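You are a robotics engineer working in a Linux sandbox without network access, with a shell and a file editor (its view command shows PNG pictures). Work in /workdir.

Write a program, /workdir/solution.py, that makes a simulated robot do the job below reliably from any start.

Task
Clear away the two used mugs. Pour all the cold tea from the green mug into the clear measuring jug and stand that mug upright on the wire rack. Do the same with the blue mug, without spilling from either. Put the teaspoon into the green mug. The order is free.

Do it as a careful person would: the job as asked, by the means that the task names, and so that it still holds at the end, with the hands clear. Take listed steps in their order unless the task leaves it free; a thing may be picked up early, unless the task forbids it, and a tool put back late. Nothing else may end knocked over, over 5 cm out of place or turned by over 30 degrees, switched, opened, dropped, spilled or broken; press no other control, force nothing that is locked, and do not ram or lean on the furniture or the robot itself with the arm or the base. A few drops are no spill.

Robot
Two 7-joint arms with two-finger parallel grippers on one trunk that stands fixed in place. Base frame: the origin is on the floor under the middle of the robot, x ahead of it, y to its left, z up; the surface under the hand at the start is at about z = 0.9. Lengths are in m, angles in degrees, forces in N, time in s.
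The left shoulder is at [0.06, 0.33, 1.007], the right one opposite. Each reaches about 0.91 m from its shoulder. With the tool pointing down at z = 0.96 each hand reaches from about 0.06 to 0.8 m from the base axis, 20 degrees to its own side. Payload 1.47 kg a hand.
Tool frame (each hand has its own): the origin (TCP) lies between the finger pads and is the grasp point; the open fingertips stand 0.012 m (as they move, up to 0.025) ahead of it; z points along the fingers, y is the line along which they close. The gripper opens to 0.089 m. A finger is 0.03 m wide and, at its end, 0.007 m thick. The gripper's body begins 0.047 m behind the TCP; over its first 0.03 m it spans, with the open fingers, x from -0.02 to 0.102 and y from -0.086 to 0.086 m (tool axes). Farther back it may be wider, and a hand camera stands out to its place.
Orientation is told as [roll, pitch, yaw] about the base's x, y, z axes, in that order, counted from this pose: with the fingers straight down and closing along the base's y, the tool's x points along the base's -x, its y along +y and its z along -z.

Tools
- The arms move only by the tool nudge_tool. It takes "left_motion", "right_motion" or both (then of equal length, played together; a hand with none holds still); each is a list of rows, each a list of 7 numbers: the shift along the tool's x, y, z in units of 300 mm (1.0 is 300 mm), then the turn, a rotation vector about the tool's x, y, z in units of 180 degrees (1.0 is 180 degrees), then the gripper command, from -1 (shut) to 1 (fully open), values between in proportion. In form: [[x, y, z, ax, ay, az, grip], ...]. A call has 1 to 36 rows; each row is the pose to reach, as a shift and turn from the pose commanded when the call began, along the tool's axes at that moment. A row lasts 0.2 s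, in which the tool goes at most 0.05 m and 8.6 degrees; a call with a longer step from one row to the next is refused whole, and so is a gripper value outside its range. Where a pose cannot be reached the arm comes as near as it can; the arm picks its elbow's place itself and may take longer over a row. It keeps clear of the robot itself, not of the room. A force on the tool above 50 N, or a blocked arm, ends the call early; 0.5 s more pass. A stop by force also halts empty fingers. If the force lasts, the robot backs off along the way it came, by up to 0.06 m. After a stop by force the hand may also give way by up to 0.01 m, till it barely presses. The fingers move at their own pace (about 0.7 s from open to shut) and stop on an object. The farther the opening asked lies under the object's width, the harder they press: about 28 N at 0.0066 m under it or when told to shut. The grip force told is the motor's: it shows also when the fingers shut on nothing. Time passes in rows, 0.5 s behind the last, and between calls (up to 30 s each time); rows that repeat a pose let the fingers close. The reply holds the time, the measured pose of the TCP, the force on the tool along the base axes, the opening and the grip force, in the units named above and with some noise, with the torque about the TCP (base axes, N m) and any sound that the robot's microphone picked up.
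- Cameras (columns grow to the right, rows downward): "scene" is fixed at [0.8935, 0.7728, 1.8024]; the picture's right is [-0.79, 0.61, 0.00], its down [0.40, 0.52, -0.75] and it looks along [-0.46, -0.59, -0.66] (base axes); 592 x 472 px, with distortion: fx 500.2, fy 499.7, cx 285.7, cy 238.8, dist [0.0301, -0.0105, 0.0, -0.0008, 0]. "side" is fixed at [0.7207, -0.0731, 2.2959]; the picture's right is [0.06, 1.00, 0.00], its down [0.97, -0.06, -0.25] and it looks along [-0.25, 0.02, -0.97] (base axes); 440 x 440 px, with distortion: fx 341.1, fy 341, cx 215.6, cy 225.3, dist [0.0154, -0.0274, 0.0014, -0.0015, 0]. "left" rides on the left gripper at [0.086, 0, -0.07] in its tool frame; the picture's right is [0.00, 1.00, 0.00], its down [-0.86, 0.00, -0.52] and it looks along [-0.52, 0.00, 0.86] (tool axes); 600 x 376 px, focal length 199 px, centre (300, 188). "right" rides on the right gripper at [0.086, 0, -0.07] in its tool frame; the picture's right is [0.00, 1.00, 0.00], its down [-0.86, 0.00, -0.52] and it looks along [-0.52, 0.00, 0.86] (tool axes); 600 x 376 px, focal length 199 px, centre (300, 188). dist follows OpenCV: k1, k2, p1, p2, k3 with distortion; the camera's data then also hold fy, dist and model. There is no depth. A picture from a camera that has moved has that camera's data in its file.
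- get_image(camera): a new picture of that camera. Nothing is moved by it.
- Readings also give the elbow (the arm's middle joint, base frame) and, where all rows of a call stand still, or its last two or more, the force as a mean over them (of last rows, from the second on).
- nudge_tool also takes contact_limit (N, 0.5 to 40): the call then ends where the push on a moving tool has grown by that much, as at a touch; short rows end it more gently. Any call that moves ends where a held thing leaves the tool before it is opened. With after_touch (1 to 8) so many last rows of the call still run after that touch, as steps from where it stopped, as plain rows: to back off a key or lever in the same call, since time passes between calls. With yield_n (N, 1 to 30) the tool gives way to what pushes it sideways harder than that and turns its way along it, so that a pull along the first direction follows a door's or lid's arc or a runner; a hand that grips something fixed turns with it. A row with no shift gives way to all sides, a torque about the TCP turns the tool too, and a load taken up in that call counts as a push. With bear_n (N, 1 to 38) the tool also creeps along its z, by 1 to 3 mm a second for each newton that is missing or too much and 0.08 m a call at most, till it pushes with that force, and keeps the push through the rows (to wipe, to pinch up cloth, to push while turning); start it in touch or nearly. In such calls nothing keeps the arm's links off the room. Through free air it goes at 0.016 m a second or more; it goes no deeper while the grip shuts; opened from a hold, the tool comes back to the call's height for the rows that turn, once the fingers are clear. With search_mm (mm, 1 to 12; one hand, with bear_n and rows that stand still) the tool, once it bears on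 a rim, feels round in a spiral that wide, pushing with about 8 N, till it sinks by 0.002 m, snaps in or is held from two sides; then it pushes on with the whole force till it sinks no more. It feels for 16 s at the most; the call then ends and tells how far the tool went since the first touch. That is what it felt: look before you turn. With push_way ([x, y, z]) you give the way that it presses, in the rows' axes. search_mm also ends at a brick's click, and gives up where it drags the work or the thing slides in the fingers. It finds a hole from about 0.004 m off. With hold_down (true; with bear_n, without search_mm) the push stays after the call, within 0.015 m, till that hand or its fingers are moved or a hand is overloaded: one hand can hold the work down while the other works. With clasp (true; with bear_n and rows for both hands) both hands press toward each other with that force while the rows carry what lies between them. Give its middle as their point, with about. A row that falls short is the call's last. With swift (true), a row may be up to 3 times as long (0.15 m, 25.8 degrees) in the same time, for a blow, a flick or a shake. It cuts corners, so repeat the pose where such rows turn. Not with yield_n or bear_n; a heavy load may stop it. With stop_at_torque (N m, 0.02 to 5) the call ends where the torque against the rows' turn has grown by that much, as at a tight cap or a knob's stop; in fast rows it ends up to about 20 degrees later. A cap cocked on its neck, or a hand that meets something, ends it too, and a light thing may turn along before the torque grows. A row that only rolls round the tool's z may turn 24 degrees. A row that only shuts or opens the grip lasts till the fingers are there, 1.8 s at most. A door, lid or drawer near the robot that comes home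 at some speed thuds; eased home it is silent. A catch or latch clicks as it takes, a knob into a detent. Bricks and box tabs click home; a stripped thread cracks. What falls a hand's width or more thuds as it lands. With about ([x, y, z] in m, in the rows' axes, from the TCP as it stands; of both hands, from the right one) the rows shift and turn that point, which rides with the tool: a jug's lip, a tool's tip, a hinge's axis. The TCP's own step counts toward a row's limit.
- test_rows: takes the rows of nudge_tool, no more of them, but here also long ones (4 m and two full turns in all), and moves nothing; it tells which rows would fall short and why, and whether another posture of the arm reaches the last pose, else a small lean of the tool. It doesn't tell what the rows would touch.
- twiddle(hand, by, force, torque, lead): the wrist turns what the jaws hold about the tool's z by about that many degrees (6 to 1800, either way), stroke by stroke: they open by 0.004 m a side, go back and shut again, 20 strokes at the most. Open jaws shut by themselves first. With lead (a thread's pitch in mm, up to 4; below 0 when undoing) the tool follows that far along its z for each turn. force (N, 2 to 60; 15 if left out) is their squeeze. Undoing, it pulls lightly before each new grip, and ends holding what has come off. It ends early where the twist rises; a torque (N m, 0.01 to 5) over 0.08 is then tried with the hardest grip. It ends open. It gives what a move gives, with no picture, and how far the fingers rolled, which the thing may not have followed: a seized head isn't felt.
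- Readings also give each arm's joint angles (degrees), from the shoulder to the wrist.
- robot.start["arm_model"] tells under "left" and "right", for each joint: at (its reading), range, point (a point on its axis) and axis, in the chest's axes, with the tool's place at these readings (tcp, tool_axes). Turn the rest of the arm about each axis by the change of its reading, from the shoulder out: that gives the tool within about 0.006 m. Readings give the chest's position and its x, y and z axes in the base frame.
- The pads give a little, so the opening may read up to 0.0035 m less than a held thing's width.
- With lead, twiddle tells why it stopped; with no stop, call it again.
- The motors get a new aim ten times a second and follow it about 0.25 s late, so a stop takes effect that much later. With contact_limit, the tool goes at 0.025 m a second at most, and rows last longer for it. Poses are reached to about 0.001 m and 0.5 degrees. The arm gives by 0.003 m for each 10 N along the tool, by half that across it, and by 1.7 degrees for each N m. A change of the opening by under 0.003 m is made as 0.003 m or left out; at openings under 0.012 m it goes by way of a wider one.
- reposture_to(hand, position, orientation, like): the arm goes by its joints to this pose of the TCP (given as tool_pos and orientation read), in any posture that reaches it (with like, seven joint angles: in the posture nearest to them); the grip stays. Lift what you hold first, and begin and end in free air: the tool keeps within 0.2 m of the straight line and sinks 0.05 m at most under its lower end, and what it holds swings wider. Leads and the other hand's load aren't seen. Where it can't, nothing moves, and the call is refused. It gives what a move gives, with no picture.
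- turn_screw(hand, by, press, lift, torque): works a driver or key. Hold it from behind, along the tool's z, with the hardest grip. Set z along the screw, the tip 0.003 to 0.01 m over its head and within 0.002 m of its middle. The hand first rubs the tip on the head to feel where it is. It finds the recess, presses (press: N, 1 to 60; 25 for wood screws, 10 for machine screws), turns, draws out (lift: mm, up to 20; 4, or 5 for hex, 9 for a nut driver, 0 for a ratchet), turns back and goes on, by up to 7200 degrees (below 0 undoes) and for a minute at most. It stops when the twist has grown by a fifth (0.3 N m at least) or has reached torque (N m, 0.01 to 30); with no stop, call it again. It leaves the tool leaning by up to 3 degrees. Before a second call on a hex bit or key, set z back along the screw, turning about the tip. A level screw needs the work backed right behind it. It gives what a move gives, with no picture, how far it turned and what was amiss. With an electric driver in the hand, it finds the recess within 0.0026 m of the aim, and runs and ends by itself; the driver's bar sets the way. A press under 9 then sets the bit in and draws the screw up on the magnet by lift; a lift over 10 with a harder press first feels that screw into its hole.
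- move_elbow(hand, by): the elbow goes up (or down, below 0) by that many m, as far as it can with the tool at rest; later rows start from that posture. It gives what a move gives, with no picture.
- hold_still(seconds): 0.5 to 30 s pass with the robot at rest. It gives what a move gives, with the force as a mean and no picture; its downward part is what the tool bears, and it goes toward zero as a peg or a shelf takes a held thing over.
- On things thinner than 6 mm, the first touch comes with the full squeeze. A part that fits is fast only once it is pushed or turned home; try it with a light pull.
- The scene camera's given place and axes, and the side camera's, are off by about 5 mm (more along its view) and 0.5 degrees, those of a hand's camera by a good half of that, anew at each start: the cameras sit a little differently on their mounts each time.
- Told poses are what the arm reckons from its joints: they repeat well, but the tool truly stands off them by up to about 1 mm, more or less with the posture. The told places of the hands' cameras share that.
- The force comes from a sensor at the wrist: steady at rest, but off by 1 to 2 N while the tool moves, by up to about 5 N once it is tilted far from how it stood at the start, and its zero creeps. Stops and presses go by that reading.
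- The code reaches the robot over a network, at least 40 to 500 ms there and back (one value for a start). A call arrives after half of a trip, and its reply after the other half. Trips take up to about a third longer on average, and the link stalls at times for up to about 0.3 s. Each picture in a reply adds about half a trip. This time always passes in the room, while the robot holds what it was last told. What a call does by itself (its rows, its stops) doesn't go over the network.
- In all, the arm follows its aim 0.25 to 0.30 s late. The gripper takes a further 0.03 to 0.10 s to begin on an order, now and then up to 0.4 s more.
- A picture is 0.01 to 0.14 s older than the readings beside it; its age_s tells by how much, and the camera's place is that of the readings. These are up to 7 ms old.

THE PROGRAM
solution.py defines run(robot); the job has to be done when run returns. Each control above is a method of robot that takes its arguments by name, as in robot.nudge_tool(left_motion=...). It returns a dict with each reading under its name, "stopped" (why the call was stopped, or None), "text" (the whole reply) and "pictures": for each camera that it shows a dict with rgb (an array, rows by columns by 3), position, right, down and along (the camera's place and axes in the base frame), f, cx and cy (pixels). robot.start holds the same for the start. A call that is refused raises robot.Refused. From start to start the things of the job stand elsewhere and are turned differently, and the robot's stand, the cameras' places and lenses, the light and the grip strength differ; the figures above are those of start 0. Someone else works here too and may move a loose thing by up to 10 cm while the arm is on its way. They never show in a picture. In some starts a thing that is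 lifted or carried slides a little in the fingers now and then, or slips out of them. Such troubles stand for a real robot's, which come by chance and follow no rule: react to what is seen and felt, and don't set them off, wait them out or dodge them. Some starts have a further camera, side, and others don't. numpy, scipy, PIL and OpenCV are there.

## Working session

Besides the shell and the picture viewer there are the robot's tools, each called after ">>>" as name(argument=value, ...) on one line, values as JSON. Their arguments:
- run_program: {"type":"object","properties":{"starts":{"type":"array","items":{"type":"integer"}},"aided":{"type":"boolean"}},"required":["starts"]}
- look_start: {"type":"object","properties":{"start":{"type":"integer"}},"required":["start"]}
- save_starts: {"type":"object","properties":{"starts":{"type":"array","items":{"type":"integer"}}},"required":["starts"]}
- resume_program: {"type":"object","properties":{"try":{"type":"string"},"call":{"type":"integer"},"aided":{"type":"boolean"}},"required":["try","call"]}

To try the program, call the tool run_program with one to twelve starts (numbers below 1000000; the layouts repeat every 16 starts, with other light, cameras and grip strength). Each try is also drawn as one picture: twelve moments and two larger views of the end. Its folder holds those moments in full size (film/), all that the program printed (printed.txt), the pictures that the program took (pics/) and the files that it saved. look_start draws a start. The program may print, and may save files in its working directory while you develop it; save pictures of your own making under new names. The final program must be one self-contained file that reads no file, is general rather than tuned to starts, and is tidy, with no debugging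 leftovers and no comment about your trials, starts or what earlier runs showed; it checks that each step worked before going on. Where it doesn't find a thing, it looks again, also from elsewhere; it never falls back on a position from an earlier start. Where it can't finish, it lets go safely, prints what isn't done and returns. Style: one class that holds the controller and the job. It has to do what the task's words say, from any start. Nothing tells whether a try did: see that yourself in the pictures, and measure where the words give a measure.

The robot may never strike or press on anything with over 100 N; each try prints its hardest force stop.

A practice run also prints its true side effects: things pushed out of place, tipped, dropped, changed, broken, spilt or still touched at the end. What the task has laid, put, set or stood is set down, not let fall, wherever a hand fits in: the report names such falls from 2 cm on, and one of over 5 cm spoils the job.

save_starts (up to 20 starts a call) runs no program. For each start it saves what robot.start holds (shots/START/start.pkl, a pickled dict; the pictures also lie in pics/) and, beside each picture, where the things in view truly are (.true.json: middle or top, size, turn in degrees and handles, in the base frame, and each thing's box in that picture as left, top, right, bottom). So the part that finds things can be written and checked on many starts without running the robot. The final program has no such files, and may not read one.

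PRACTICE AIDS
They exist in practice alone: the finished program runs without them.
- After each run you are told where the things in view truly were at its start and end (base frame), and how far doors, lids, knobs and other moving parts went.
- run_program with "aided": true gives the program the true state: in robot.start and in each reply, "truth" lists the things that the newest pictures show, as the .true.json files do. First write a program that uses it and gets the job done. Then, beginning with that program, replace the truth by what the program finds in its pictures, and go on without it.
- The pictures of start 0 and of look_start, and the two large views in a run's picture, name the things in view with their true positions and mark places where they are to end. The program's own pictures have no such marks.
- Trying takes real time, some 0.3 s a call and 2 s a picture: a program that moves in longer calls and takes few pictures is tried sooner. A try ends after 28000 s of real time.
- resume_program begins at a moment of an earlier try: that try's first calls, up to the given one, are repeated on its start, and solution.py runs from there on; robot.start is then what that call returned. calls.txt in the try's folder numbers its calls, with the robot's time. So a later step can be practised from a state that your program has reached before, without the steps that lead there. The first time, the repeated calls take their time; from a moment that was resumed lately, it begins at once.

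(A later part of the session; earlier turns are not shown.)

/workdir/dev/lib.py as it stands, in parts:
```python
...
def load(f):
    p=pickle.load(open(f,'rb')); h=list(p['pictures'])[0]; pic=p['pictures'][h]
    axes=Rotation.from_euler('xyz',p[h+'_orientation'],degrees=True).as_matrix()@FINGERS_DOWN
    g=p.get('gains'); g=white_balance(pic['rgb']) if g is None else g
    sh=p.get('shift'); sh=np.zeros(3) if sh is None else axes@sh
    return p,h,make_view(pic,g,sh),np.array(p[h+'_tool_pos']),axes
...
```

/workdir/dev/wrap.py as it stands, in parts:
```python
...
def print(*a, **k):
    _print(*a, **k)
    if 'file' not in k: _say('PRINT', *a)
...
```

```bash
cd /workdir && cat > dev/ends.py <<'E'
import sys,glob,os,re
from PIL import Image, ImageDraw
runs=[r for a in sys.argv[1:] for r in sorted(glob.glob(a))]
W,H=640,220
sheet=Image.new('RGB',(W*2,H*((len(runs)+1)//2)))
for i,r in enumerate(runs):
    pics=sorted([p for p in glob.glob(r+'/pics/*.png') if re.search('left|right',p)],key=lambda p:int(os.path.basename(p).split('_')[0]))[-2:]
    film=sorted(glob.glob(r+'/film/*.png'))[-1]
    x,y=(i%2)*W,(i//2)*H
    f=Image.open(film).convert('RGB'); f=f.resize((int(f.width*H/f.height),H)); sheet.paste(f.crop((0,0,240,H)),(x,y))
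    for k,p in enumerate(pics):
        im=Image.open(p).convert('RGB').crop((250,110,350,220)).resize((200,H),Image.LANCZOS); sheet.paste(im,(x+240+200*k,y))
    ImageDraw.Draw(sheet).text((x+3,y+3),os.path.basename(r),fill='red')
sheet.save('dev/t.png')
E
python3 dev/ends.py 'runs/018_start*'
```

```text
(no output)
```

View /workdir/dev/t.png

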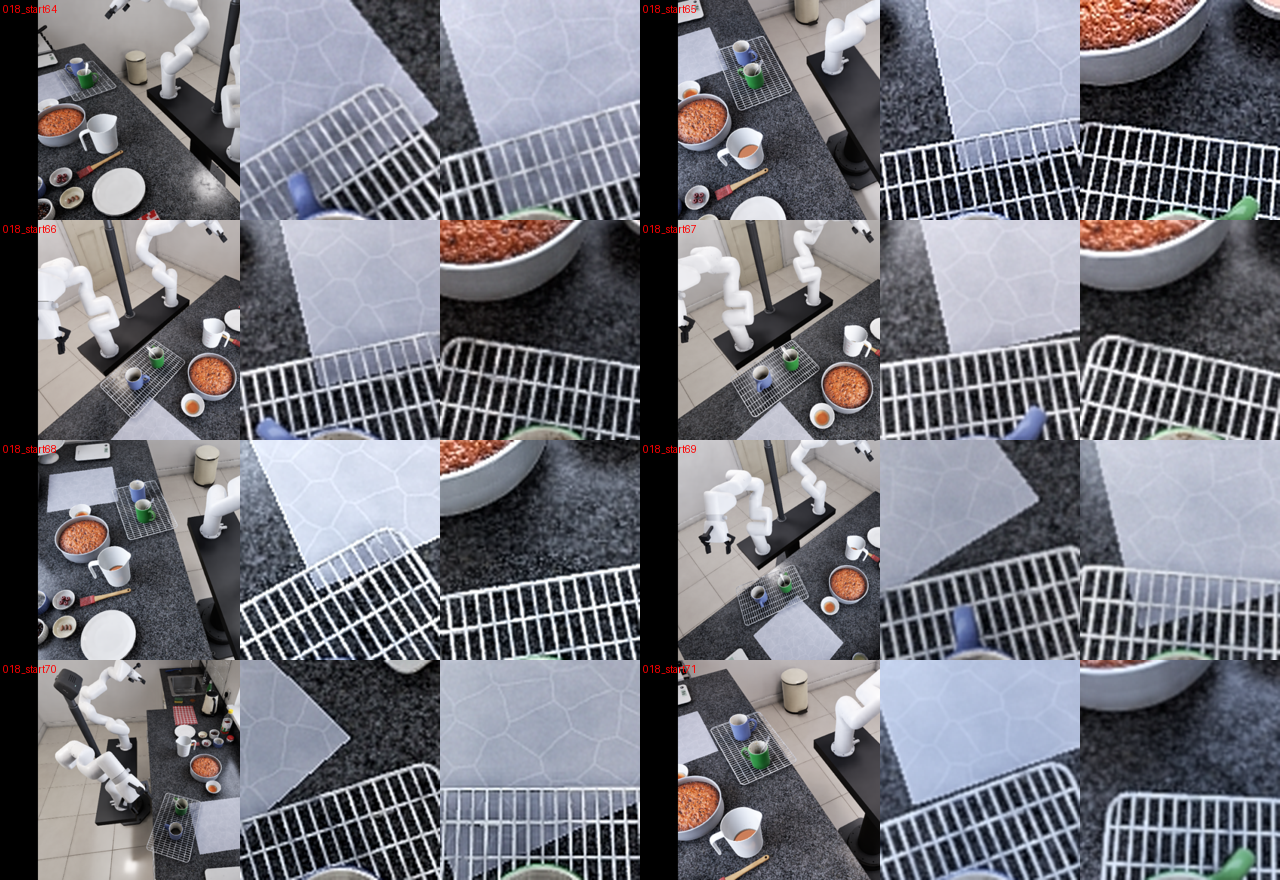

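```bash
cd /workdir && sed -i 's/crop((250,110,350,220))/crop((255,200,345,299))/' dev/ends.py && python3 dev/ends.py 'runs/018_start*'
```

```text
(no output)
```

View /workdir/dev/t.png

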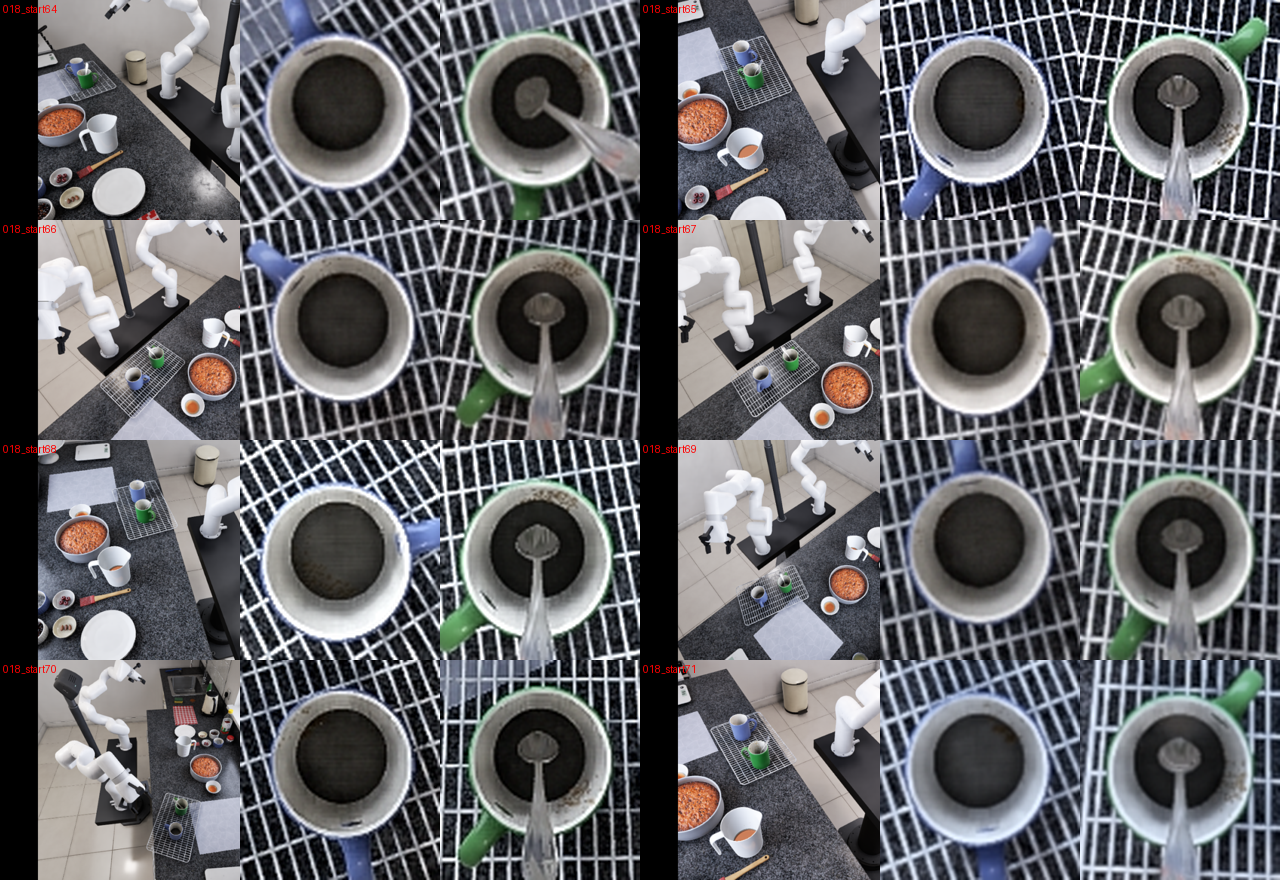

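>>> run_program(starts=[72,73,74,75,76,77,78,79])

```text
start 72: the program ran to its end; ended at 223 s after 125 calls; force stops 0; side effects: none; picture: runs/019_start72/film.png
truly, at the start (base frame, m): mug middle [0.375, 0.392, 0.947], turned -14.0 degrees; measuring jug middle [0.615, 0.02, 0.972], turned 0.0 degrees; rack top [0.451, -0.435, 0.918], turned 87.0 degrees; mug middle [0.466, -0.143, 0.947], turned 36.0 degrees; teaspoon middle [0.392, 0.035, 0.906], turned -13.0 degrees
truly, at the end (base frame, m): mug middle [0.477, -0.336, 0.965], turned -33.0 degrees; measuring jug middle [0.615, 0.02, 0.972], turned 0.0 degrees; rack top [0.451, -0.435, 0.918], turned 87.0 degrees; mug middle [0.478, -0.511, 0.965], turned -9.0 degrees; teaspoon middle [0.453, -0.329, 0.981], turned 2.0 degrees; cooling rack middle [0.451, -0.435, 0.909], turned 87.0 degrees
truly, parts that move: right cupboard drawer slides from 0 (shut) to 475 (open) mm: 0 at the start, 0 to 0 on the way, 0 at the end; top drawer slides from 0 (shut) to 475 (open) mm: 0 at the start, 0 to 0 on the way, 0 at the end
Trouble: the grip on the teaspoon failed
Done.

start 73: the program ran to its end; ended at 278 s after 133 calls; force stops 0; side effects: none; picture: runs/019_start73/film.png
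truly, at the start (base frame, m): mug middle [0.384, 0.348, 0.947], turned 147.0 degrees; measuring jug middle [0.615, 0.02, 0.972], turned 0.0 degrees; rack top [0.426, -0.505, 0.918], turned 97.0 degrees; mug middle [0.453, -0.063, 0.947], turned 76.0 degrees; teaspoon middle [0.335, 0.183, 0.906], turned -99.0 degrees
truly, at the end (base frame, m): mug middle [0.408, -0.364, 0.965], turned 143.0 degrees; measuring jug middle [0.615, 0.02, 0.972], turned 0.0 degrees; rack top [0.426, -0.505, 0.918], turned 97.0 degrees; mug middle [0.451, -0.589, 0.965], turned -75.0 degrees; teaspoon middle [0.405, -0.373, 0.986], turned -7.0 degrees; cooling rack middle [0.426, -0.505, 0.909], turned 97.0 degrees
truly, parts that move: right cupboard drawer slides from 0 (shut) to 475 (open) mm: 0 at the start, 0 to 0 on the way, 0 at the end; top drawer slides from 0 (shut) to 475 (open) mm: 0 at the start, 0 to 0 on the way, 0 at the end; second drawer slides from 0 (shut) to 475 (open) mm: 0 at the start, 0 to 0 on the way, 0 at the end
Done.

start 74: the program ran to its end; ended at 279 s after 147 calls; force stops 0; side effects: none; picture: runs/019_start74/film.png
truly, at the start (base frame, m): mug middle [0.468, 0.424, 0.947], turned 23.0 degrees; measuring jug middle [0.504, -0.074, 0.972], turned 140.0 degrees; rack top [0.519, -0.631, 0.918], turned 93.0 degrees; mug middle [0.531, -0.282, 0.947], turned 65.0 degrees; teaspoon middle [0.438, 0.224, 0.906], turned 30.0 degrees
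truly, at the end (base frame, m): mug middle [0.536, -0.548, 0.965], turned -35.0 degrees; measuring jug middle [0.504, -0.074, 0.972], turned 140.0 degrees; rack top [0.519, -0.631, 0.918], turned 93.0 degrees; mug middle [0.547, -0.704, 0.965], turned -17.0 degrees; teaspoon middle [0.503, -0.545, 0.986], turned 20.0 degrees; cooling rack middle [0.519, -0.631, 0.909], turned 93.0 degrees
truly, parts that move: right cupboard drawer slides from 0 (shut) to 475 (open) mm: 0 at the start, 0 to 0 on the way, 0 at the end; kitchen scale tare button slides from 0 (shut) to 2 (open) mm: -0 at the start, -0 to -0 on the way, -0 at the end; top drawer slides from 0 (shut) to 475 (open) mm: 0 at the start, 0 to 0 on the way, 0 at the end
Trouble: the teaspoon slipped out of the right hand
Done.

start 75: the program ran to its end; ended at 191 s after 104 calls; force stops 0; side effects: none; picture: runs/019_start75/film.png
truly, at the start (base frame, m): mug middle [0.4, 0.15, 0.947], turned 9.0 degrees; measuring jug middle [0.665, 0.02, 0.972], turned 0.0 degrees; rack top [0.546, -0.569, 0.918], turned 85.0 degrees; mug middle [0.469, -0.179, 0.947], turned 103.0 degrees; teaspoon middle [0.457, 0.003, 0.906], turned 49.0 degrees
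truly, at the end (base frame, m): mug middle [0.581, -0.49, 0.965], turned -28.0 degrees; measuring jug middle [0.665, 0.02, 0.972], turned 0.0 degrees; rack top [0.546, -0.569, 0.918], turned 85.0 degrees; mug middle [0.566, -0.643, 0.965], turned -7.0 degrees; teaspoon middle [0.551, -0.497, 0.987], turned 43.0 degrees; cooling rack middle [0.546, -0.569, 0.909], turned 85.0 degrees
truly, parts that move: right cupboard drawer slides from 0 (shut) to 475 (open) mm: 0 at the start, 0 to 0 on the way, 0 at the end; kitchen scale tare button slides from 0 (shut) to 2 (open) mm: -0 at the start, -0 to -0 on the way, -0 at the end; top drawer slides from 0 (shut) to 475 (open) mm: 0 at the start, 0 to 0 on the way, 0 at the end; left middle cupboard door turns from 0 (shut) to 108 (open) degrees: 0 at the start, 0 to 0 on the way, 0 at the end
Done.

start 76: the program ran to its end; ended at 196 s after 108 calls; force stops 0; side effects: none; picture: runs/019_start76/film.png
truly, at the start (base frame, m): mug middle [0.423, 0.437, 0.947], turned 3.0 degrees; measuring jug middle [0.665, 0.02, 0.972], turned 0.0 degrees; rack top [0.476, -0.412, 0.918], turned 90.0 degrees; mug middle [0.493, -0.073, 0.947], turned 77.0 degrees; teaspoon middle [0.495, 0.142, 0.906], turned 49.0 degrees; cooling rack middle [0.476, -0.412, 0.909], turned 90.0 degrees
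truly, at the end (base frame, m): mug middle [0.507, -0.333, 0.965], turned -31.0 degrees; measuring jug middle [0.665, 0.02, 0.972], turned 0.0 degrees; rack top [0.476, -0.412, 0.918], turned 90.0 degrees; mug middle [0.503, -0.472, 0.965], turned 38.0 degrees; teaspoon middle [0.474, -0.326, 0.985], turned 1.0 degrees; cooling rack middle [0.476, -0.412, 0.909], turned 90.0 degrees
truly, parts that move: right cupboard drawer slides from 0 (shut) to 475 (open) mm: 0 at the start, 0 to 0 on the way, 0 at the end; top drawer slides from 0 (shut) to 475 (open) mm: 0 at the start, 0 to 0 on the way, 0 at the end
Done.

start 77: the program ran to its end; ended at 271 s after 123 calls; force stops 0; side effects: none; picture: runs/019_start77/film.png
truly, at the start (base frame, m): mug middle [0.413, 0.301, 0.947], turned 76.0 degrees; measuring jug middle [0.615, 0.02, 0.972], turned 0.0 degrees; rack top [0.45, -0.4, 0.918], turned -90.0 degrees; mug middle [0.414, -0.084, 0.947], turned 11.0 degrees; teaspoon middle [0.381, 0.065, 0.906], turned 54.0 degrees; cooling rack middle [0.45, -0.4, 0.909], turned -90.0 degrees
truly, at the end (base frame, m): mug middle [0.474, -0.321, 0.965], turned -30.0 degrees; measuring jug middle [0.615, 0.02, 0.972], turned 0.0 degrees; rack top [0.45, -0.4, 0.918], turned -90.0 degrees; mug middle [0.467, -0.455, 0.965], turned 51.0 degrees; teaspoon middle [0.441, -0.317, 0.986], turned 18.0 degrees; cooling rack middle [0.45, -0.4, 0.909], turned -90.0 degrees
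truly, parts that move: right cupboard drawer slides from 0 (shut) to 475 (open) mm: 0 at the start, 0 to 0 on the way, 0 at the end; top drawer slides from 0 (shut) to 475 (open) mm: 0 at the start, 0 to 0 on the way, 0 at the end
Trouble: the grip on the teaspoon failed
Done.

start 78: the program ran to its end; ended at 230 s after 122 calls; force stops 0; side effects: none; picture: runs/019_start78/film.png
truly, at the start (base frame, m): mug middle [0.448, 0.179, 0.947], turned 162.0 degrees; measuring jug middle [0.665, 0.02, 0.972], turned 0.0 degrees; rack top [0.451, -0.49, 0.918], turned -88.0 degrees; mug middle [0.476, -0.116, 0.947], turned 101.0 degrees; teaspoon middle [0.427, 0.04, 0.906], turned -139.0 degrees
truly, at the end (base frame, m): mug middle [0.454, -0.382, 0.965], turned 105.0 degrees; measuring jug middle [0.665, 0.02, 0.972], turned 0.0 degrees; rack top [0.451, -0.49, 0.918], turned -88.0 degrees; mug middle [0.481, -0.57, 0.965], turned -38.0 degrees; teaspoon middle [0.45, -0.397, 0.981], turned -9.0 degrees; cooling rack middle [0.451, -0.49, 0.909], turned -88.0 degrees
truly, parts that move: right cupboard drawer slides from 0 (shut) to 475 (open) mm: 0 at the start, 0 to 0 on the way, 0 at the end; top drawer slides from 0 (shut) to 475 (open) mm: 0 at the start, 0 to 0 on the way, 0 at the end; left middle cupboard door turns from 0 (shut) to 108 (open) degrees: 0 at the start, 0 to 0 on the way, 0 at the end
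Done.

start 79: the program ran to its end; ended at 297 s after 161 calls; force stops 0; side effects: none; picture: runs/019_start79/film.png
truly, at the start (base frame, m): mug middle [0.417, 0.409, 0.947], turned -155.0 degrees; measuring jug middle [0.665, 0.02, 0.972], turned 0.0 degrees; rack top [0.452, -0.583, 0.918], turned -90.0 degrees; mug middle [0.441, -0.104, 0.947], turned 59.0 degrees; teaspoon middle [0.415, 0.131, 0.906], turned -163.0 degrees
truly, at the end (base frame, m): mug middle [0.474, -0.512, 0.965], turned -59.0 degrees; measuring jug middle [0.665, 0.02, 0.972], turned 0.0 degrees; rack top [0.452, -0.583, 0.918], turned -90.0 degrees; mug middle [0.476, -0.671, 0.965], turned -55.0 degrees; teaspoon middle [0.449, -0.49, 0.985], turned -23.0 degrees; cooling rack middle [0.452, -0.583, 0.909], turned -90.0 degrees
truly, parts that move: right cupboard drawer slides from 0 (shut) to 475 (open) mm: 0 at the start, 0 to 0 on the way, 0 at the end; kitchen scale tare button slides from 0 (shut) to 2 (open) mm: -0 at the start, -0 to -0 on the way, -0 at the end; top drawer slides from 0 (shut) to 475 (open) mm: 0 at the start, 0 to 0 on the way, 0 at the end
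Trouble: the grip on the teaspoon failed
Done.
```

```bash
cd /workdir && python3 dev/ends.py 'runs/019_start*'
```

```text
(no output)
```

View /workdir/dev/t.png

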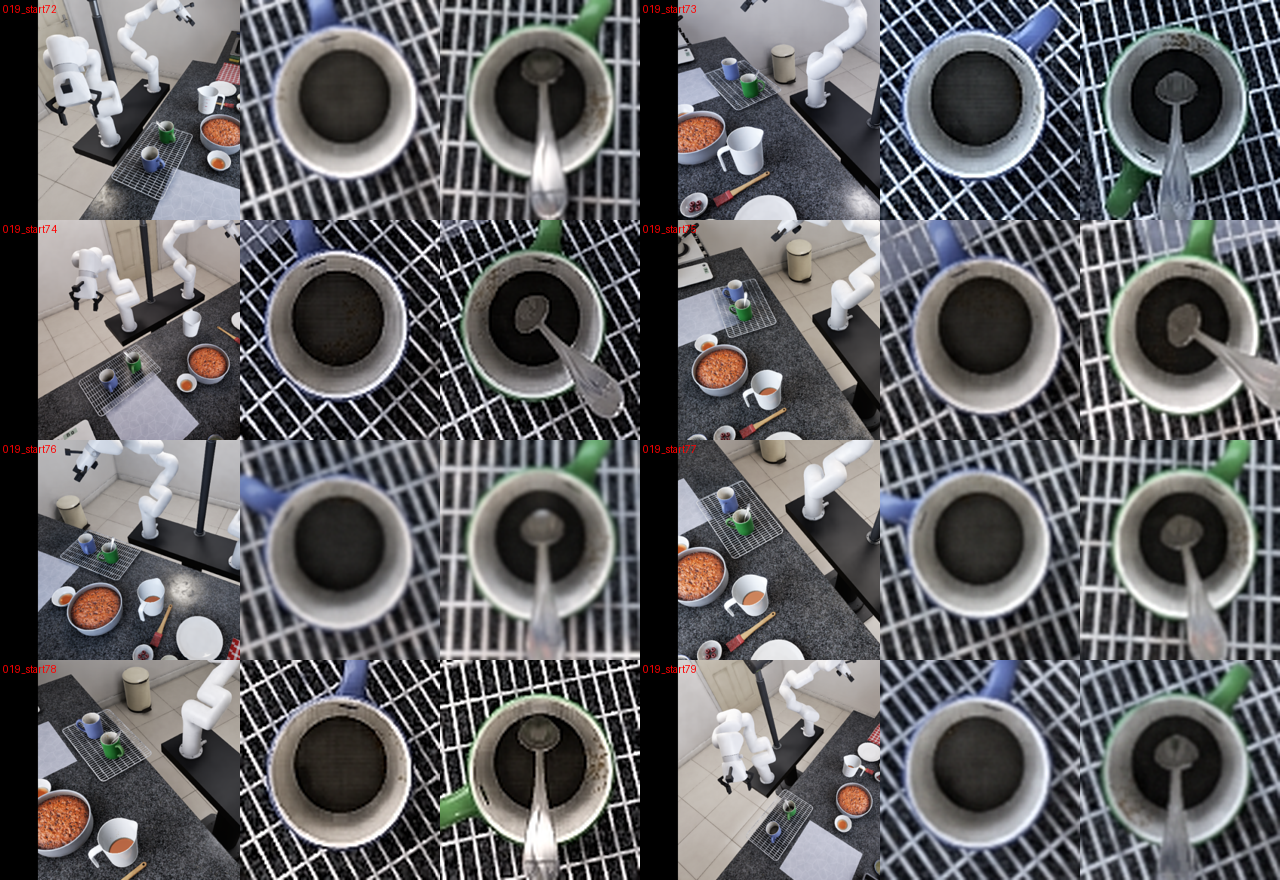

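```bash
cd /workdir && cat runs/019_start72/calls.txt | sed -n 85,150p | cut -c1-200; cat $(ls runs/019_start72/pics/*.json | tail -1) | head -30
```

```text
85 157.2 s nudge_tool
86 157.3 s get_image
87 158.0 s test_rows
88 161.6 s nudge_tool
89 161.7 s get_image
90 164.5 s nudge_tool
91 167.6 s nudge_tool
92 168.8 s nudge_tool
93 169.8 s nudge_tool
94 170.8 s nudge_tool
95 172.7 s nudge_tool
96 175.5 s nudge_tool
97 175.6 s get_image
98 178.3 s nudge_tool
99 178.4 s get_image
100 181.2 s nudge_tool
101 181.2 s get_image
102 182.1 s test_rows
103 184.7 s nudge_tool
104 184.8 s get_image
105 187.6 s nudge_tool
106 190.8 s nudge_tool
107 192.0 s nudge_tool
108 193.3 s nudge_tool
109 194.5 s nudge_tool
110 194.6 s test_rows
111 199.8 s nudge_tool
112 199.9 s get_image
113 201.5 s nudge_tool
114 206.8 s nudge_tool
115 207.8 s nudge_tool
116 209.4 s nudge_tool
117 210.5 s nudge_tool
118 211.7 s nudge_tool
119 214.6 s nudge_tool
120 214.7 s get_image
121 216.6 s nudge_tool
122 216.7 s get_image
123 219.3 s nudge_tool
124 219.4 s get_image
125 222.7 s nudge_tool
{"position": [0.4731, -0.3254, 1.2579], "right": [0.0054, -1.0, 0.0083], "down": [-0.971, -0.0072, -0.2393], "along": [0.2393, -0.0068, -0.971], "f": 198.8, "cx": 300.0, "cy": 188.0, "age_s": 0.049}
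```

```bash
cd /workdir && cat > dev/spoontrack.py <<'E'
import sys,glob,os,json,re,runpy
import numpy as np
from PIL import Image
S=runpy.run_path('solution.py')
for r in sys.argv[1:]:
    print(r)
    pics=sorted([p for p in glob.glob(r+'/pics/*.png') if re.search('left|right',p)],key=lambda p:int(os.path.basename(p).split('_')[0]))
    gains={}
    for p in pics:
        d=json.load(open(p[:-4]+'.json')); d['rgb']=np.array(Image.open(p).convert('RGB'))
        h=p.split('_')[-1]
        gains.setdefault(h,S['white_balance'](d['rgb']))
        if p not in pics[-16:]: continue
        v=S['make_view'](d,gains[h])
        c=np.array(d['position'])
        sc,m,a=S['find_spoon'](v,S['around'](c,0.2))
        if sc>0.5: print('  ',os.path.basename(p),'cam z %.3f'%c[2],'score %.2f'%sc,np.round(m[:2],3),a)
E
python3 dev/spoontrack.py runs/018_start65 runs/018_start68 runs/019_start72 runs/019_start77 runs/019_start79 runs/019_start74
```

```text
runs/018_start65
   085_left.png cam z 1.259 score 0.53 [ 0.78  -0.076] 18.0
   091_left.png cam z 1.145 score 0.57 [ 0.565 -0.102] 204.0
   098_left.png cam z 1.260 score 0.57 [ 0.636 -0.111] 102.0
   102_right.png cam z 1.260 score 0.59 [ 0.716 -0.064] 240.0
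   104_right.png cam z 1.351 score 0.82 [0.521 0.077] 72.0
   106_right.png cam z 1.259 score 0.84 [0.52  0.076] 72.0
   110_right.png cam z 1.108 score 0.79 [0.523 0.08 ] 72.0
   119_right.png cam z 1.259 score 0.59 [ 0.713 -0.067] 240.0
   121_right.png cam z 1.349 score 0.85 [0.466 0.018] 72.0
   124_right.png cam z 1.259 score 0.85 [0.466 0.018] 72.0
   127_right.png cam z 1.108 score 0.79 [0.468 0.023] 72.0
   145_right.png cam z 1.260 score 0.57 [ 0.715 -0.064] 240.0
   150_right.png cam z 1.259 score 0.58 [ 0.713 -0.068] 240.0
runs/018_start68
   098_left.png cam z 1.259 score 0.52 [ 0.568 -0.216] 90.0
   104_right.png cam z 1.350 score 0.79 [0.413 0.108] 156.0
   106_right.png cam z 1.260 score 0.79 [0.414 0.104] 156.0
   111_left.png cam z 1.062 score 0.82 [0.423 0.105] 156.0
   124_right.png cam z 1.351 score 0.84 [0.399 0.027] 150.0
   126_right.png cam z 1.259 score 0.85 [0.4   0.025] 150.0
   131_left.png cam z 1.063 score 0.83 [0.407 0.026] 150.0
   145_right.png cam z 1.259 score 0.81 [0.408 0.09 ] 90.0
   149_right.png cam z 1.108 score 0.82 [0.411 0.089] 90.0
runs/019_start72
   085_left.png cam z 1.260 score 0.56 [ 0.678 -0.015] 18.0
   087_left.png cam z 1.357 score 0.52 [ 0.51  -0.048] 90.0
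   100_left.png cam z 1.259 score 0.55 [ 0.597 -0.165] 96.0
   104_right.png cam z 1.259 score 0.57 [ 0.665 -0.126] 246.0
   106_right.png cam z 1.350 score 0.82 [0.394 0.034] 348.0
   109_right.png cam z 1.259 score 0.83 [0.392 0.035] 348.0
   112_right.png cam z 1.108 score 0.88 [0.392 0.033] 348.0
   121_right.png cam z 1.260 score 0.57 [ 0.663 -0.129] 246.0
   124_right.png cam z 1.349 score 0.78 [0.417 0.127] 18.0
   126_right.png cam z 1.259 score 0.80 [0.418 0.129] 12.0
   129_right.png cam z 1.107 score 0.81 [0.42  0.128] 12.0
   148_right.png cam z 1.259 score 0.59 [ 0.663 -0.129] 246.0
   152_right.png cam z 1.258 score 0.58 [ 0.664 -0.126] 246.0
runs/019_start77
   088_left.png cam z 1.260 score 0.56 [ 0.723 -0.123] 18.0
   094_left.png cam z 1.144 score 0.52 [ 0.447 -0.143] 228.0
   101_left.png cam z 1.260 score 0.58 [ 0.594 -0.163] 96.0
   105_right.png cam z 1.259 score 0.59 [ 0.665 -0.114] 240.0
   107_right.png cam z 1.350 score 0.83 [0.38  0.065] 54.0
   110_right.png cam z 1.259 score 0.84 [0.379 0.067] 54.0
   113_right.png cam z 1.109 score 0.75 [0.382 0.07 ] 54.0
   122_right.png cam z 1.258 score 0.60 [ 0.666 -0.112] 240.0
   125_right.png cam z 1.349 score 0.83 [0.391 0.   ] 42.0
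   127_right.png cam z 1.259 score 0.84 [ 0.39  -0.001] 42.0
   130_right.png cam z 1.108 score 0.74 [0.393 0.002] 42.0
   149_right.png cam z 1.260 score 0.59 [ 0.666 -0.111] 240.0
   153_right.png cam z 1.260 score 0.60 [ 0.664 -0.115] 240.0
runs/019_start79
   124_right.png cam z 1.260 score 0.54 [ 0.521 -0.312] 132.0
   126_right.png cam z 1.260 score 0.53 [ 0.522 -0.31 ] 132.0
   129_right.png cam z 1.348 score 0.71 [0.413 0.132] 192.0
   131_right.png cam z 1.260 score 0.79 [0.412 0.13 ] 198.0
   136_left.png cam z 1.065 score 0.59 [0.411 0.128] 198.0
   150_right.png cam z 1.260 score 0.78 [0.438 0.15 ] 90.0
   153_right.png cam z 1.107 score 0.81 [0.438 0.15 ] 90.0
   162_right.png cam z 1.257 score 0.53 [ 0.519 -0.312] 132.0
   164_right.png cam z 1.349 score 0.80 [0.394 0.091] 90.0
   166_right.png cam z 1.260 score 0.82 [0.393 0.09 ] 90.0
   170_right.png cam z 1.108 score 0.84 [0.392 0.088] 90.0
   188_right.png cam z 1.260 score 0.53 [ 0.522 -0.311] 132.0
   190_right.png cam z 1.259 score 0.50 [ 0.468 -0.777] 0.0
   192_right.png cam z 1.259 score 0.53 [ 0.522 -0.312] 132.0
runs/019_start74
   114_right.png cam z 1.115 score 0.56 [0.521 0.27 ] 210.0
   131_right.png cam z 1.349 score 0.53 [0.308 0.091] 210.0
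   134_right.png cam z 1.260 score 0.86 [0.435 0.224] 30.0
   137_right.png cam z 1.107 score 0.82 [0.44  0.226] 30.0
   150_right.png cam z 1.350 score 0.53 [0.308 0.093] 210.0
   152_right.png cam z 1.260 score 0.83 [0.433 0.224] 24.0
   155_right.png cam z 1.108 score 0.81 [0.437 0.225] 24.0
```

>>> run_program(starts=[80,81,82,83,84,85,86,87,88,89,90,91])

```text
start 80: the program ran to its end; ended at 334 s after 163 calls; force stops 0; side effects: none; picture: runs/020_start80/film.png
truly, at the start (base frame, m): mug middle [0.403, 0.49, 0.947], turned 137.0 degrees; measuring jug middle [0.665, 0.02, 0.972], turned 0.0 degrees; rack top [0.538, -0.573, 0.918], turned 90.0 degrees; mug middle [0.477, -0.102, 0.947], turned 90.0 degrees; teaspoon middle [0.487, 0.141, 0.906], turned -167.0 degrees
truly, at the end (base frame, m): mug middle [0.57, -0.484, 0.965], turned -3.0 degrees; measuring jug middle [0.665, 0.02, 0.972], turned 0.0 degrees; rack top [0.538, -0.573, 0.918], turned 90.0 degrees; mug middle [0.562, -0.648, 0.965], turned -15.0 degrees; teaspoon middle [0.547, -0.491, 0.982], turned 41.0 degrees; cooling rack middle [0.538, -0.573, 0.909], turned 90.0 degrees
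truly, parts that move: right cupboard drawer slides from 0 (shut) to 475 (open) mm: 0 at the start, 0 to 0 on the way, 0 at the end; kitchen scale tare button slides from 0 (shut) to 2 (open) mm: -0 at the start, -0 to -0 on the way, -0 at the end; top drawer slides from 0 (shut) to 475 (open) mm: 0 at the start, 0 to 0 on the way, 0 at the end; second drawer slides from 0 (shut) to 475 (open) mm: 0 at the start, 0 to 0 on the way, 0 at the end
Trouble: the green mug has slid too far in the fingers
Done.

start 81: the program ran to its end; ended at 196 s after 110 calls; force stops 0; side effects: none; picture: runs/020_start81/film.png
truly, at the start (base frame, m): mug middle [0.465, 0.337, 0.947], turned -19.0 degrees; measuring jug middle [0.665, 0.07, 0.972], turned 0.0 degrees; rack top [0.5, -0.35, 0.918], turned -90.0 degrees; mug middle [0.397, -0.066, 0.947], turned 168.0 degrees; teaspoon middle [0.521, 0.078, 0.906], turned 73.0 degrees; cooling rack middle [0.5, -0.35, 0.909], turned -90.0 degrees
truly, at the end (base frame, m): mug middle [0.524, -0.266, 0.965], turned -27.0 degrees; measuring jug middle [0.665, 0.07, 0.972], turned 0.0 degrees; rack top [0.5, -0.35, 0.918], turned -90.0 degrees; mug middle [0.489, -0.428, 0.965], turned -148.0 degrees; teaspoon middle [0.499, -0.26, 0.981], turned 11.0 degrees
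truly, parts that move: right cupboard drawer slides from 0 (shut) to 475 (open) mm: 0 at the start, 0 to 0 on the way, 0 at the end; top drawer slides from 0 (shut) to 475 (open) mm: 0 at the start, 0 to 0 on the way, 0 at the end
Done.

start 82: the program ran to its end; ended at 234 s after 122 calls; force stops 0; side effects: none; picture: runs/020_start82/film.png
truly, at the start (base frame, m): mug middle [0.356, 0.403, 0.947], turned -179.0 degrees; measuring jug middle [0.615, 0.07, 0.972], turned 0.0 degrees; rack top [0.45, -0.35, 0.918], turned -90.0 degrees; mug middle [0.455, -0.044, 0.947], turned 76.0 degrees; teaspoon middle [0.393, 0.13, 0.906], turned -142.0 degrees
truly, at the end (base frame, m): mug middle [0.443, -0.254, 0.965], turned 157.0 degrees; measuring jug middle [0.615, 0.07, 0.972], turned 0.0 degrees; rack top [0.45, -0.35, 0.918], turned -90.0 degrees; mug middle [0.472, -0.44, 0.965], turned -54.0 degrees; teaspoon middle [0.441, -0.264, 0.986], turned 10.0 degrees
truly, parts that move: right cupboard drawer slides from 0 (shut) to 475 (open) mm: 0 at the start, 0 to 0 on the way, 0 at the end; top drawer slides from 0 (shut) to 475 (open) mm: 0 at the start, 0 to 0 on the way, 0 at the end
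Done.

start 83: the program ran to its end; ended at 244 s after 126 calls; force stops 0; side effects: none; picture: runs/020_start83/film.png
truly, at the start (base frame, m): mug middle [0.402, 0.42, 0.947], turned -94.0 degrees; measuring jug middle [0.665, 0.07, 0.972], turned 0.0 degrees; rack top [0.479, -0.345, 0.918], turned 86.0 degrees; mug middle [0.444, -0.01, 0.947], turned 82.0 degrees; teaspoon middle [0.373, 0.171, 0.906], turned -95.0 degrees
truly, at the end (base frame, m): mug middle [0.491, -0.242, 0.965], turned 127.0 degrees; measuring jug middle [0.665, 0.07, 0.972], turned 0.0 degrees; rack top [0.479, -0.345, 0.918], turned 86.0 degrees; mug middle [0.5, -0.428, 0.965], turned -35.0 degrees; teaspoon middle [0.493, -0.259, 0.981], turned 10.0 degrees
truly, parts that move: right cupboard drawer slides from 0 (shut) to 475 (open) mm: 0 at the start, 0 to 0 on the way, 0 at the end; top drawer slides from 0 (shut) to 475 (open) mm: 0 at the start, 0 to 0 on the way, 0 at the end; left middle cupboard door turns from 0 (shut) to 108 (open) degrees: 0 at the start, 0 to 0 on the way, 0 at the end; second drawer slides from 0 (shut) to 475 (open) mm: 0 at the start, 0 to 0 on the way, 0 at the end
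Done.

start 84: the program ran to its end; ended at 234 s after 122 calls; force stops 0; side effects: none; picture: runs/020_start84/film.png
truly, at the start (base frame, m): mug middle [0.435, 0.266, 0.947], turned 123.0 degrees; measuring jug middle [0.615, -0.03, 0.972], turned 0.0 degrees; rack top [0.43, -0.429, 0.918], turned -83.0 degrees; mug middle [0.361, -0.067, 0.947], turned 62.0 degrees; teaspoon middle [0.419, 0.106, 0.906], turned 158.0 degrees; cooling rack middle [0.43, -0.429, 0.909], turned -83.0 degrees
truly, at the end (base frame, m): mug middle [0.418, -0.327, 0.965], turned 129.0 degrees; measuring jug middle [0.615, -0.03, 0.972], turned 0.0 degrees; rack top [0.43, -0.429, 0.918], turned -83.0 degrees; mug middle [0.445, -0.507, 0.965], turned -100.0 degrees; teaspoon middle [0.411, -0.342, 0.986], turned -2.0 degrees; cooling rack middle [0.43, -0.429, 0.909], turned -83.0 degrees
truly, parts that move: top drawer slides from 0 (shut) to 475 (open) mm: 0 at the start, 0 to 0 on the way, 0 at the end
Done.

start 85: the program ran to its end; ended at 272 s after 145 calls; force stops 0; side effects: none; picture: runs/020_start85/film.png
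truly, at the start (base frame, m): mug middle [0.393, 0.42, 0.947], turned 174.0 degrees; measuring jug middle [0.665, 0.07, 0.972], turned 0.0 degrees; rack top [0.488, -0.523, 0.918], turned 72.0 degrees; mug middle [0.476, -0.117, 0.947], turned -21.0 degrees; teaspoon middle [0.552, 0.224, 0.906], turned 89.0 degrees
truly, at the end (base frame, m): mug middle [0.511, -0.429, 0.965], turned 132.0 degrees; measuring jug middle [0.665, 0.07, 0.972], turned 0.0 degrees; rack top [0.488, -0.523, 0.918], turned 72.0 degrees; mug middle [0.478, -0.61, 0.965], turned -72.0 degrees; teaspoon middle [0.505, -0.437, 0.986], turned -14.0 degrees; cooling rack middle [0.488, -0.523, 0.909], turned 72.0 degrees
truly, parts that move: right cupboard drawer slides from 0 (shut) to 475 (open) mm: 0 at the start, 0 to 0 on the way, 0 at the end; kitchen scale tare button slides from 0 (shut) to 2 (open) mm: -0 at the start, -0 to -0 on the way, -0 at the end; top drawer slides from 0 (shut) to 475 (open) mm: 0 at the start, 0 to 0 on the way, 0 at the end
Done.

start 86: the program ran to its end; ended at 333 s after 162 calls; force stops 0; side effects: none; picture: runs/020_start86/film.png
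truly, at the start (base frame, m): mug middle [0.403, 0.468, 0.947], turned 28.0 degrees; measuring jug middle [0.615, 0.02, 0.972], turned 0.0 degrees; rack top [0.449, -0.604, 0.918], turned 67.0 degrees; mug middle [0.414, -0.12, 0.947], turned -86.0 degrees; teaspoon middle [0.361, -0.002, 0.906], turned -157.0 degrees
truly, at the end (base frame, m): mug middle [0.507, -0.546, 0.965], turned -69.0 degrees; measuring jug middle [0.615, 0.02, 0.972], turned 0.0 degrees; rack top [0.449, -0.604, 0.918], turned 67.0 degrees; mug middle [0.422, -0.666, 0.965], turned 149.0 degrees; teaspoon middle [0.482, -0.53, 0.986], turned 6.0 degrees; cooling rack middle [0.449, -0.604, 0.909], turned 67.0 degrees
truly, parts that move: right cupboard drawer slides from 0 (shut) to 475 (open) mm: 0 at the start, 0 to 0 on the way, 0 at the end; kitchen scale tare button slides from 0 (shut) to 2 (open) mm: -0 at the start, -0 to -0 on the way, -0 at the end; top drawer slides from 0 (shut) to 475 (open) mm: 0 at the start, 0 to 0 on the way, 0 at the end; left middle cupboard door turns from 0 (shut) to 108 (open) degrees: 0 at the start, 0 to 0 on the way, 0 at the end
Trouble: the grip on the teaspoon failed
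Done.

start 87: the program ran to its end; ended at 287 s after 139 calls; force stops 0; side effects: none; picture: runs/020_start87/film.png
truly, at the start (base frame, m): mug middle [0.486, 0.206, 0.947], turned 38.0 degrees; measuring jug middle [0.715, 0.02, 0.972], turned 0.0 degrees; rack top [0.512, -0.422, 0.918], turned 92.0 degrees; mug middle [0.513, -0.127, 0.947], turned -179.0 degrees; teaspoon middle [0.467, 0.051, 0.906], turned 147.0 degrees
truly, at the end (base frame, m): mug middle [0.535, -0.323, 0.965], turned -42.0 degrees; measuring jug middle [0.715, 0.02, 0.972], turned 0.0 degrees; rack top [0.512, -0.422, 0.918], turned 92.0 degrees; mug middle [0.507, -0.49, 0.965], turned 169.0 degrees; teaspoon middle [0.503, -0.311, 0.986], turned 2.0 degrees
truly, parts that move: right cupboard drawer slides from 0 (shut) to 475 (open) mm: 0 at the start, 0 to 0 on the way, 0 at the end; top drawer slides from 0 (shut) to 475 (open) mm: 0 at the start, 0 to 0 on the way, 0 at the end; left middle cupboard door turns from 0 (shut) to 108 (open) degrees: 0 at the start, 0 to 0 on the way, 0 at the end
Trouble: the grip on the teaspoon failed
Done.

start 88: the program ran to its end; ended at 229 s after 125 calls; force stops 0; side effects: none; picture: runs/020_start88/film.png
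truly, at the start (base frame, m): mug middle [0.375, 0.392, 0.947], turned -14.0 degrees; measuring jug middle [0.615, 0.02, 0.972], turned 0.0 degrees; rack top [0.451, -0.435, 0.918], turned 87.0 degrees; mug middle [0.466, -0.143, 0.947], turned 36.0 degrees; teaspoon middle [0.392, 0.035, 0.906], turned -13.0 degrees
truly, at the end (base frame, m): mug middle [0.478, -0.354, 0.965], turned -31.0 degrees; measuring jug middle [0.615, 0.02, 0.972], turned 0.0 degrees; rack top [0.451, -0.435, 0.918], turned 87.0 degrees; mug middle [0.463, -0.522, 0.965], turned -86.0 degrees; teaspoon middle [0.445, -0.342, 0.986], turned -1.0 degrees; cooling rack middle [0.451, -0.435, 0.909], turned 87.0 degrees
truly, parts that move: right cupboard drawer slides from 0 (shut) to 475 (open) mm: 0 at the start, 0 to 0 on the way, 0 at the end; top drawer slides from 0 (shut) to 475 (open) mm: 0 at the start, 0 to 0 on the way, 0 at the end
Trouble: the grip on the teaspoon failed
Done.

start 89: the program ran to its end; ended at 261 s after 133 calls; force stops 0; side effects: none; picture: runs/020_start89/film.png
truly, at the start (base frame, m): mug middle [0.384, 0.348, 0.947], turned 147.0 degrees; measuring jug middle [0.615, 0.02, 0.972], turned 0.0 degrees; rack top [0.426, -0.505, 0.918], turned 97.0 degrees; mug middle [0.453, -0.063, 0.947], turned 76.0 degrees; teaspoon middle [0.335, 0.183, 0.906], turned -99.0 degrees
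truly, at the end (base frame, m): mug middle [0.409, -0.366, 0.965], turned 143.0 degrees; measuring jug middle [0.615, 0.02, 0.972], turned 0.0 degrees; rack top [0.426, -0.505, 0.918], turned 97.0 degrees; mug middle [0.46, -0.565, 0.965], turned 15.0 degrees; teaspoon middle [0.405, -0.376, 0.986], turned -7.0 degrees; cooling rack middle [0.426, -0.505, 0.909], turned 97.0 degrees
truly, parts that move: right cupboard drawer slides from 0 (shut) to 475 (open) mm: 0 at the start, 0 to 0 on the way, 0 at the end; top drawer slides from 0 (shut) to 475 (open) mm: 0 at the start, 0 to 0 on the way, 0 at the end; second drawer slides from 0 (shut) to 475 (open) mm: 0 at the start, 0 to 0 on the way, 0 at the end
Done.

start 90: the program ran to its end; ended at 286 s after 144 calls; force stops 0; side effects: none; picture: runs/020_start90/film.png
truly, at the start (base frame, m): mug middle [0.468, 0.424, 0.947], turned 23.0 degrees; measuring jug middle [0.504, -0.074, 0.972], turned 140.0 degrees; rack top [0.519, -0.631, 0.918], turned 93.0 degrees; mug middle [0.531, -0.282, 0.947], turned 65.0 degrees; teaspoon middle [0.438, 0.224, 0.906], turned 30.0 degrees
truly, at the end (base frame, m): mug middle [0.534, -0.548, 0.965], turned -31.0 degrees; measuring jug middle [0.504, -0.074, 0.972], turned 140.0 degrees; rack top [0.519, -0.631, 0.918], turned 93.0 degrees; mug middle [0.543, -0.705, 0.965], turned -23.0 degrees; teaspoon middle [0.502, -0.546, 0.986], turned 20.0 degrees; cooling rack middle [0.519, -0.631, 0.909], turned 93.0 degrees
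truly, parts that move: right cupboard drawer slides from 0 (shut) to 475 (open) mm: 0 at the start, 0 to 0 on the way, 0 at the end; kitchen scale tare button slides from 0 (shut) to 2 (open) mm: -0 at the start, -0 to -0 on the way, -0 at the end; top drawer slides from 0 (shut) to 475 (open) mm: 0 at the start, 0 to 0 on the way, 0 at the end; second drawer slides from 0 (shut) to 475 (open) mm: 0 at the start, 0 to 0 on the way, 0 at the end
Trouble: the grip on the teaspoon failed
Done.

start 91: the program ran to its end; ended at 220 s after 104 calls; force stops 0; side effects: none; picture: runs/020_start91/film.png
truly, at the start (base frame, m): mug middle [0.4, 0.15, 0.947], turned 9.0 degrees; measuring jug middle [0.665, 0.02, 0.972], turned 0.0 degrees; rack top [0.546, -0.569, 0.918], turned 85.0 degrees; mug middle [0.469, -0.179, 0.947], turned 103.0 degrees; teaspoon middle [0.457, 0.003, 0.906], turned 49.0 degrees
truly, at the end (base frame, m): mug middle [0.58, -0.486, 0.965], turned -18.0 degrees; measuring jug middle [0.665, 0.02, 0.972], turned 0.0 degrees; rack top [0.546, -0.569, 0.918], turned 85.0 degrees; mug middle [0.562, -0.644, 0.965], turned -13.0 degrees; teaspoon middle [0.548, -0.496, 0.987], turned 43.0 degrees; cooling rack middle [0.546, -0.569, 0.909], turned 85.0 degrees
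truly, parts that move: right cupboard drawer slides from 0 (shut) to 475 (open) mm: 0 at the start, 0 to 0 on the way, 0 at the end; kitchen scale tare button slides from 0 (shut) to 2 (open) mm: -0 at the start, -0 to -0 on the way, -0 at the end; top drawer slides from 0 (shut) to 475 (open) mm: 0 at the start, 0 to 0 on the way, 0 at the end; left middle cupboard door turns from 0 (shut) to 108 (open) degrees: 0 at the start, 0 to 0 on the way, 0 at the end
Done.
```

```bash
cd /workdir && python3 dev/ends.py 'runs/020_start*' && python3 dev/spoontrack.py runs/020_start86 runs/020_start87 runs/020_start88 runs/020_start90 | awk '$0 ~ /runs/ || $6>0.64'; cmp solution.py runs/020_start91/solution.py && echo same; grep -h Trouble runs/01[89]_start*/printed.txt runs/020_start*/printed.txt | sort | uniq -c
```

```text
runs/020_start86
   132_right.png cam z 1.348 score 0.79 [0.364 0.001] 204.0
   134_right.png cam z 1.259 score 0.81 [0.363 0.   ] 198.0
   139_left.png cam z 1.065 score 0.65 [ 0.364 -0.001] 204.0
   151_right.png cam z 1.349 score 0.83 [ 0.415 -0.073] 228.0
   154_right.png cam z 1.259 score 0.85 [ 0.414 -0.074] 228.0
   157_right.png cam z 1.062 score 0.77 [ 0.414 -0.072] 234.0
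   170_right.png cam z 1.259 score 0.82 [ 0.428 -0.074] 336.0
   173_right.png cam z 1.109 score 0.85 [ 0.43  -0.077] 336.0
runs/020_start87
   106_right.png cam z 1.349 score 0.78 [0.462 0.052] 144.0
   109_right.png cam z 1.259 score 0.77 [0.461 0.051] 150.0
   114_left.png cam z 1.062 score 0.69 [0.47  0.047] 144.0
   128_right.png cam z 1.259 score 0.79 [0.479 0.125] 90.0
   131_right.png cam z 1.108 score 0.77 [0.483 0.123] 90.0
   145_right.png cam z 1.261 score 0.77 [0.533 0.181] 90.0
   148_right.png cam z 1.108 score 0.80 [0.534 0.181] 90.0
runs/020_start88
   109_right.png cam z 1.349 score 0.83 [0.388 0.035] 348.0
   112_right.png cam z 1.259 score 0.83 [0.385 0.035] 348.0
   115_right.png cam z 1.108 score 0.88 [0.389 0.038] 348.0
   127_right.png cam z 1.349 score 0.79 [0.445 0.095] 354.0
   129_right.png cam z 1.260 score 0.76 [0.446 0.093] 354.0
   132_right.png cam z 1.108 score 0.82 [0.447 0.097] 348.0
runs/020_start90
   132_right.png cam z 1.259 score 0.84 [0.441 0.224] 30.0
   135_right.png cam z 1.107 score 0.82 [0.441 0.223] 30.0
   147_right.png cam z 1.351 score 0.79 [0.467 0.131] 18.0
   149_right.png cam z 1.260 score 0.81 [0.466 0.131] 18.0
   152_right.png cam z 1.107 score 0.81 [0.468 0.131] 18.0
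same
      2 Trouble: the green mug has slid too far in the fingers
      9 Trouble: the grip on the teaspoon failed
      1 Trouble: the teaspoon slipped out of the right hand
```

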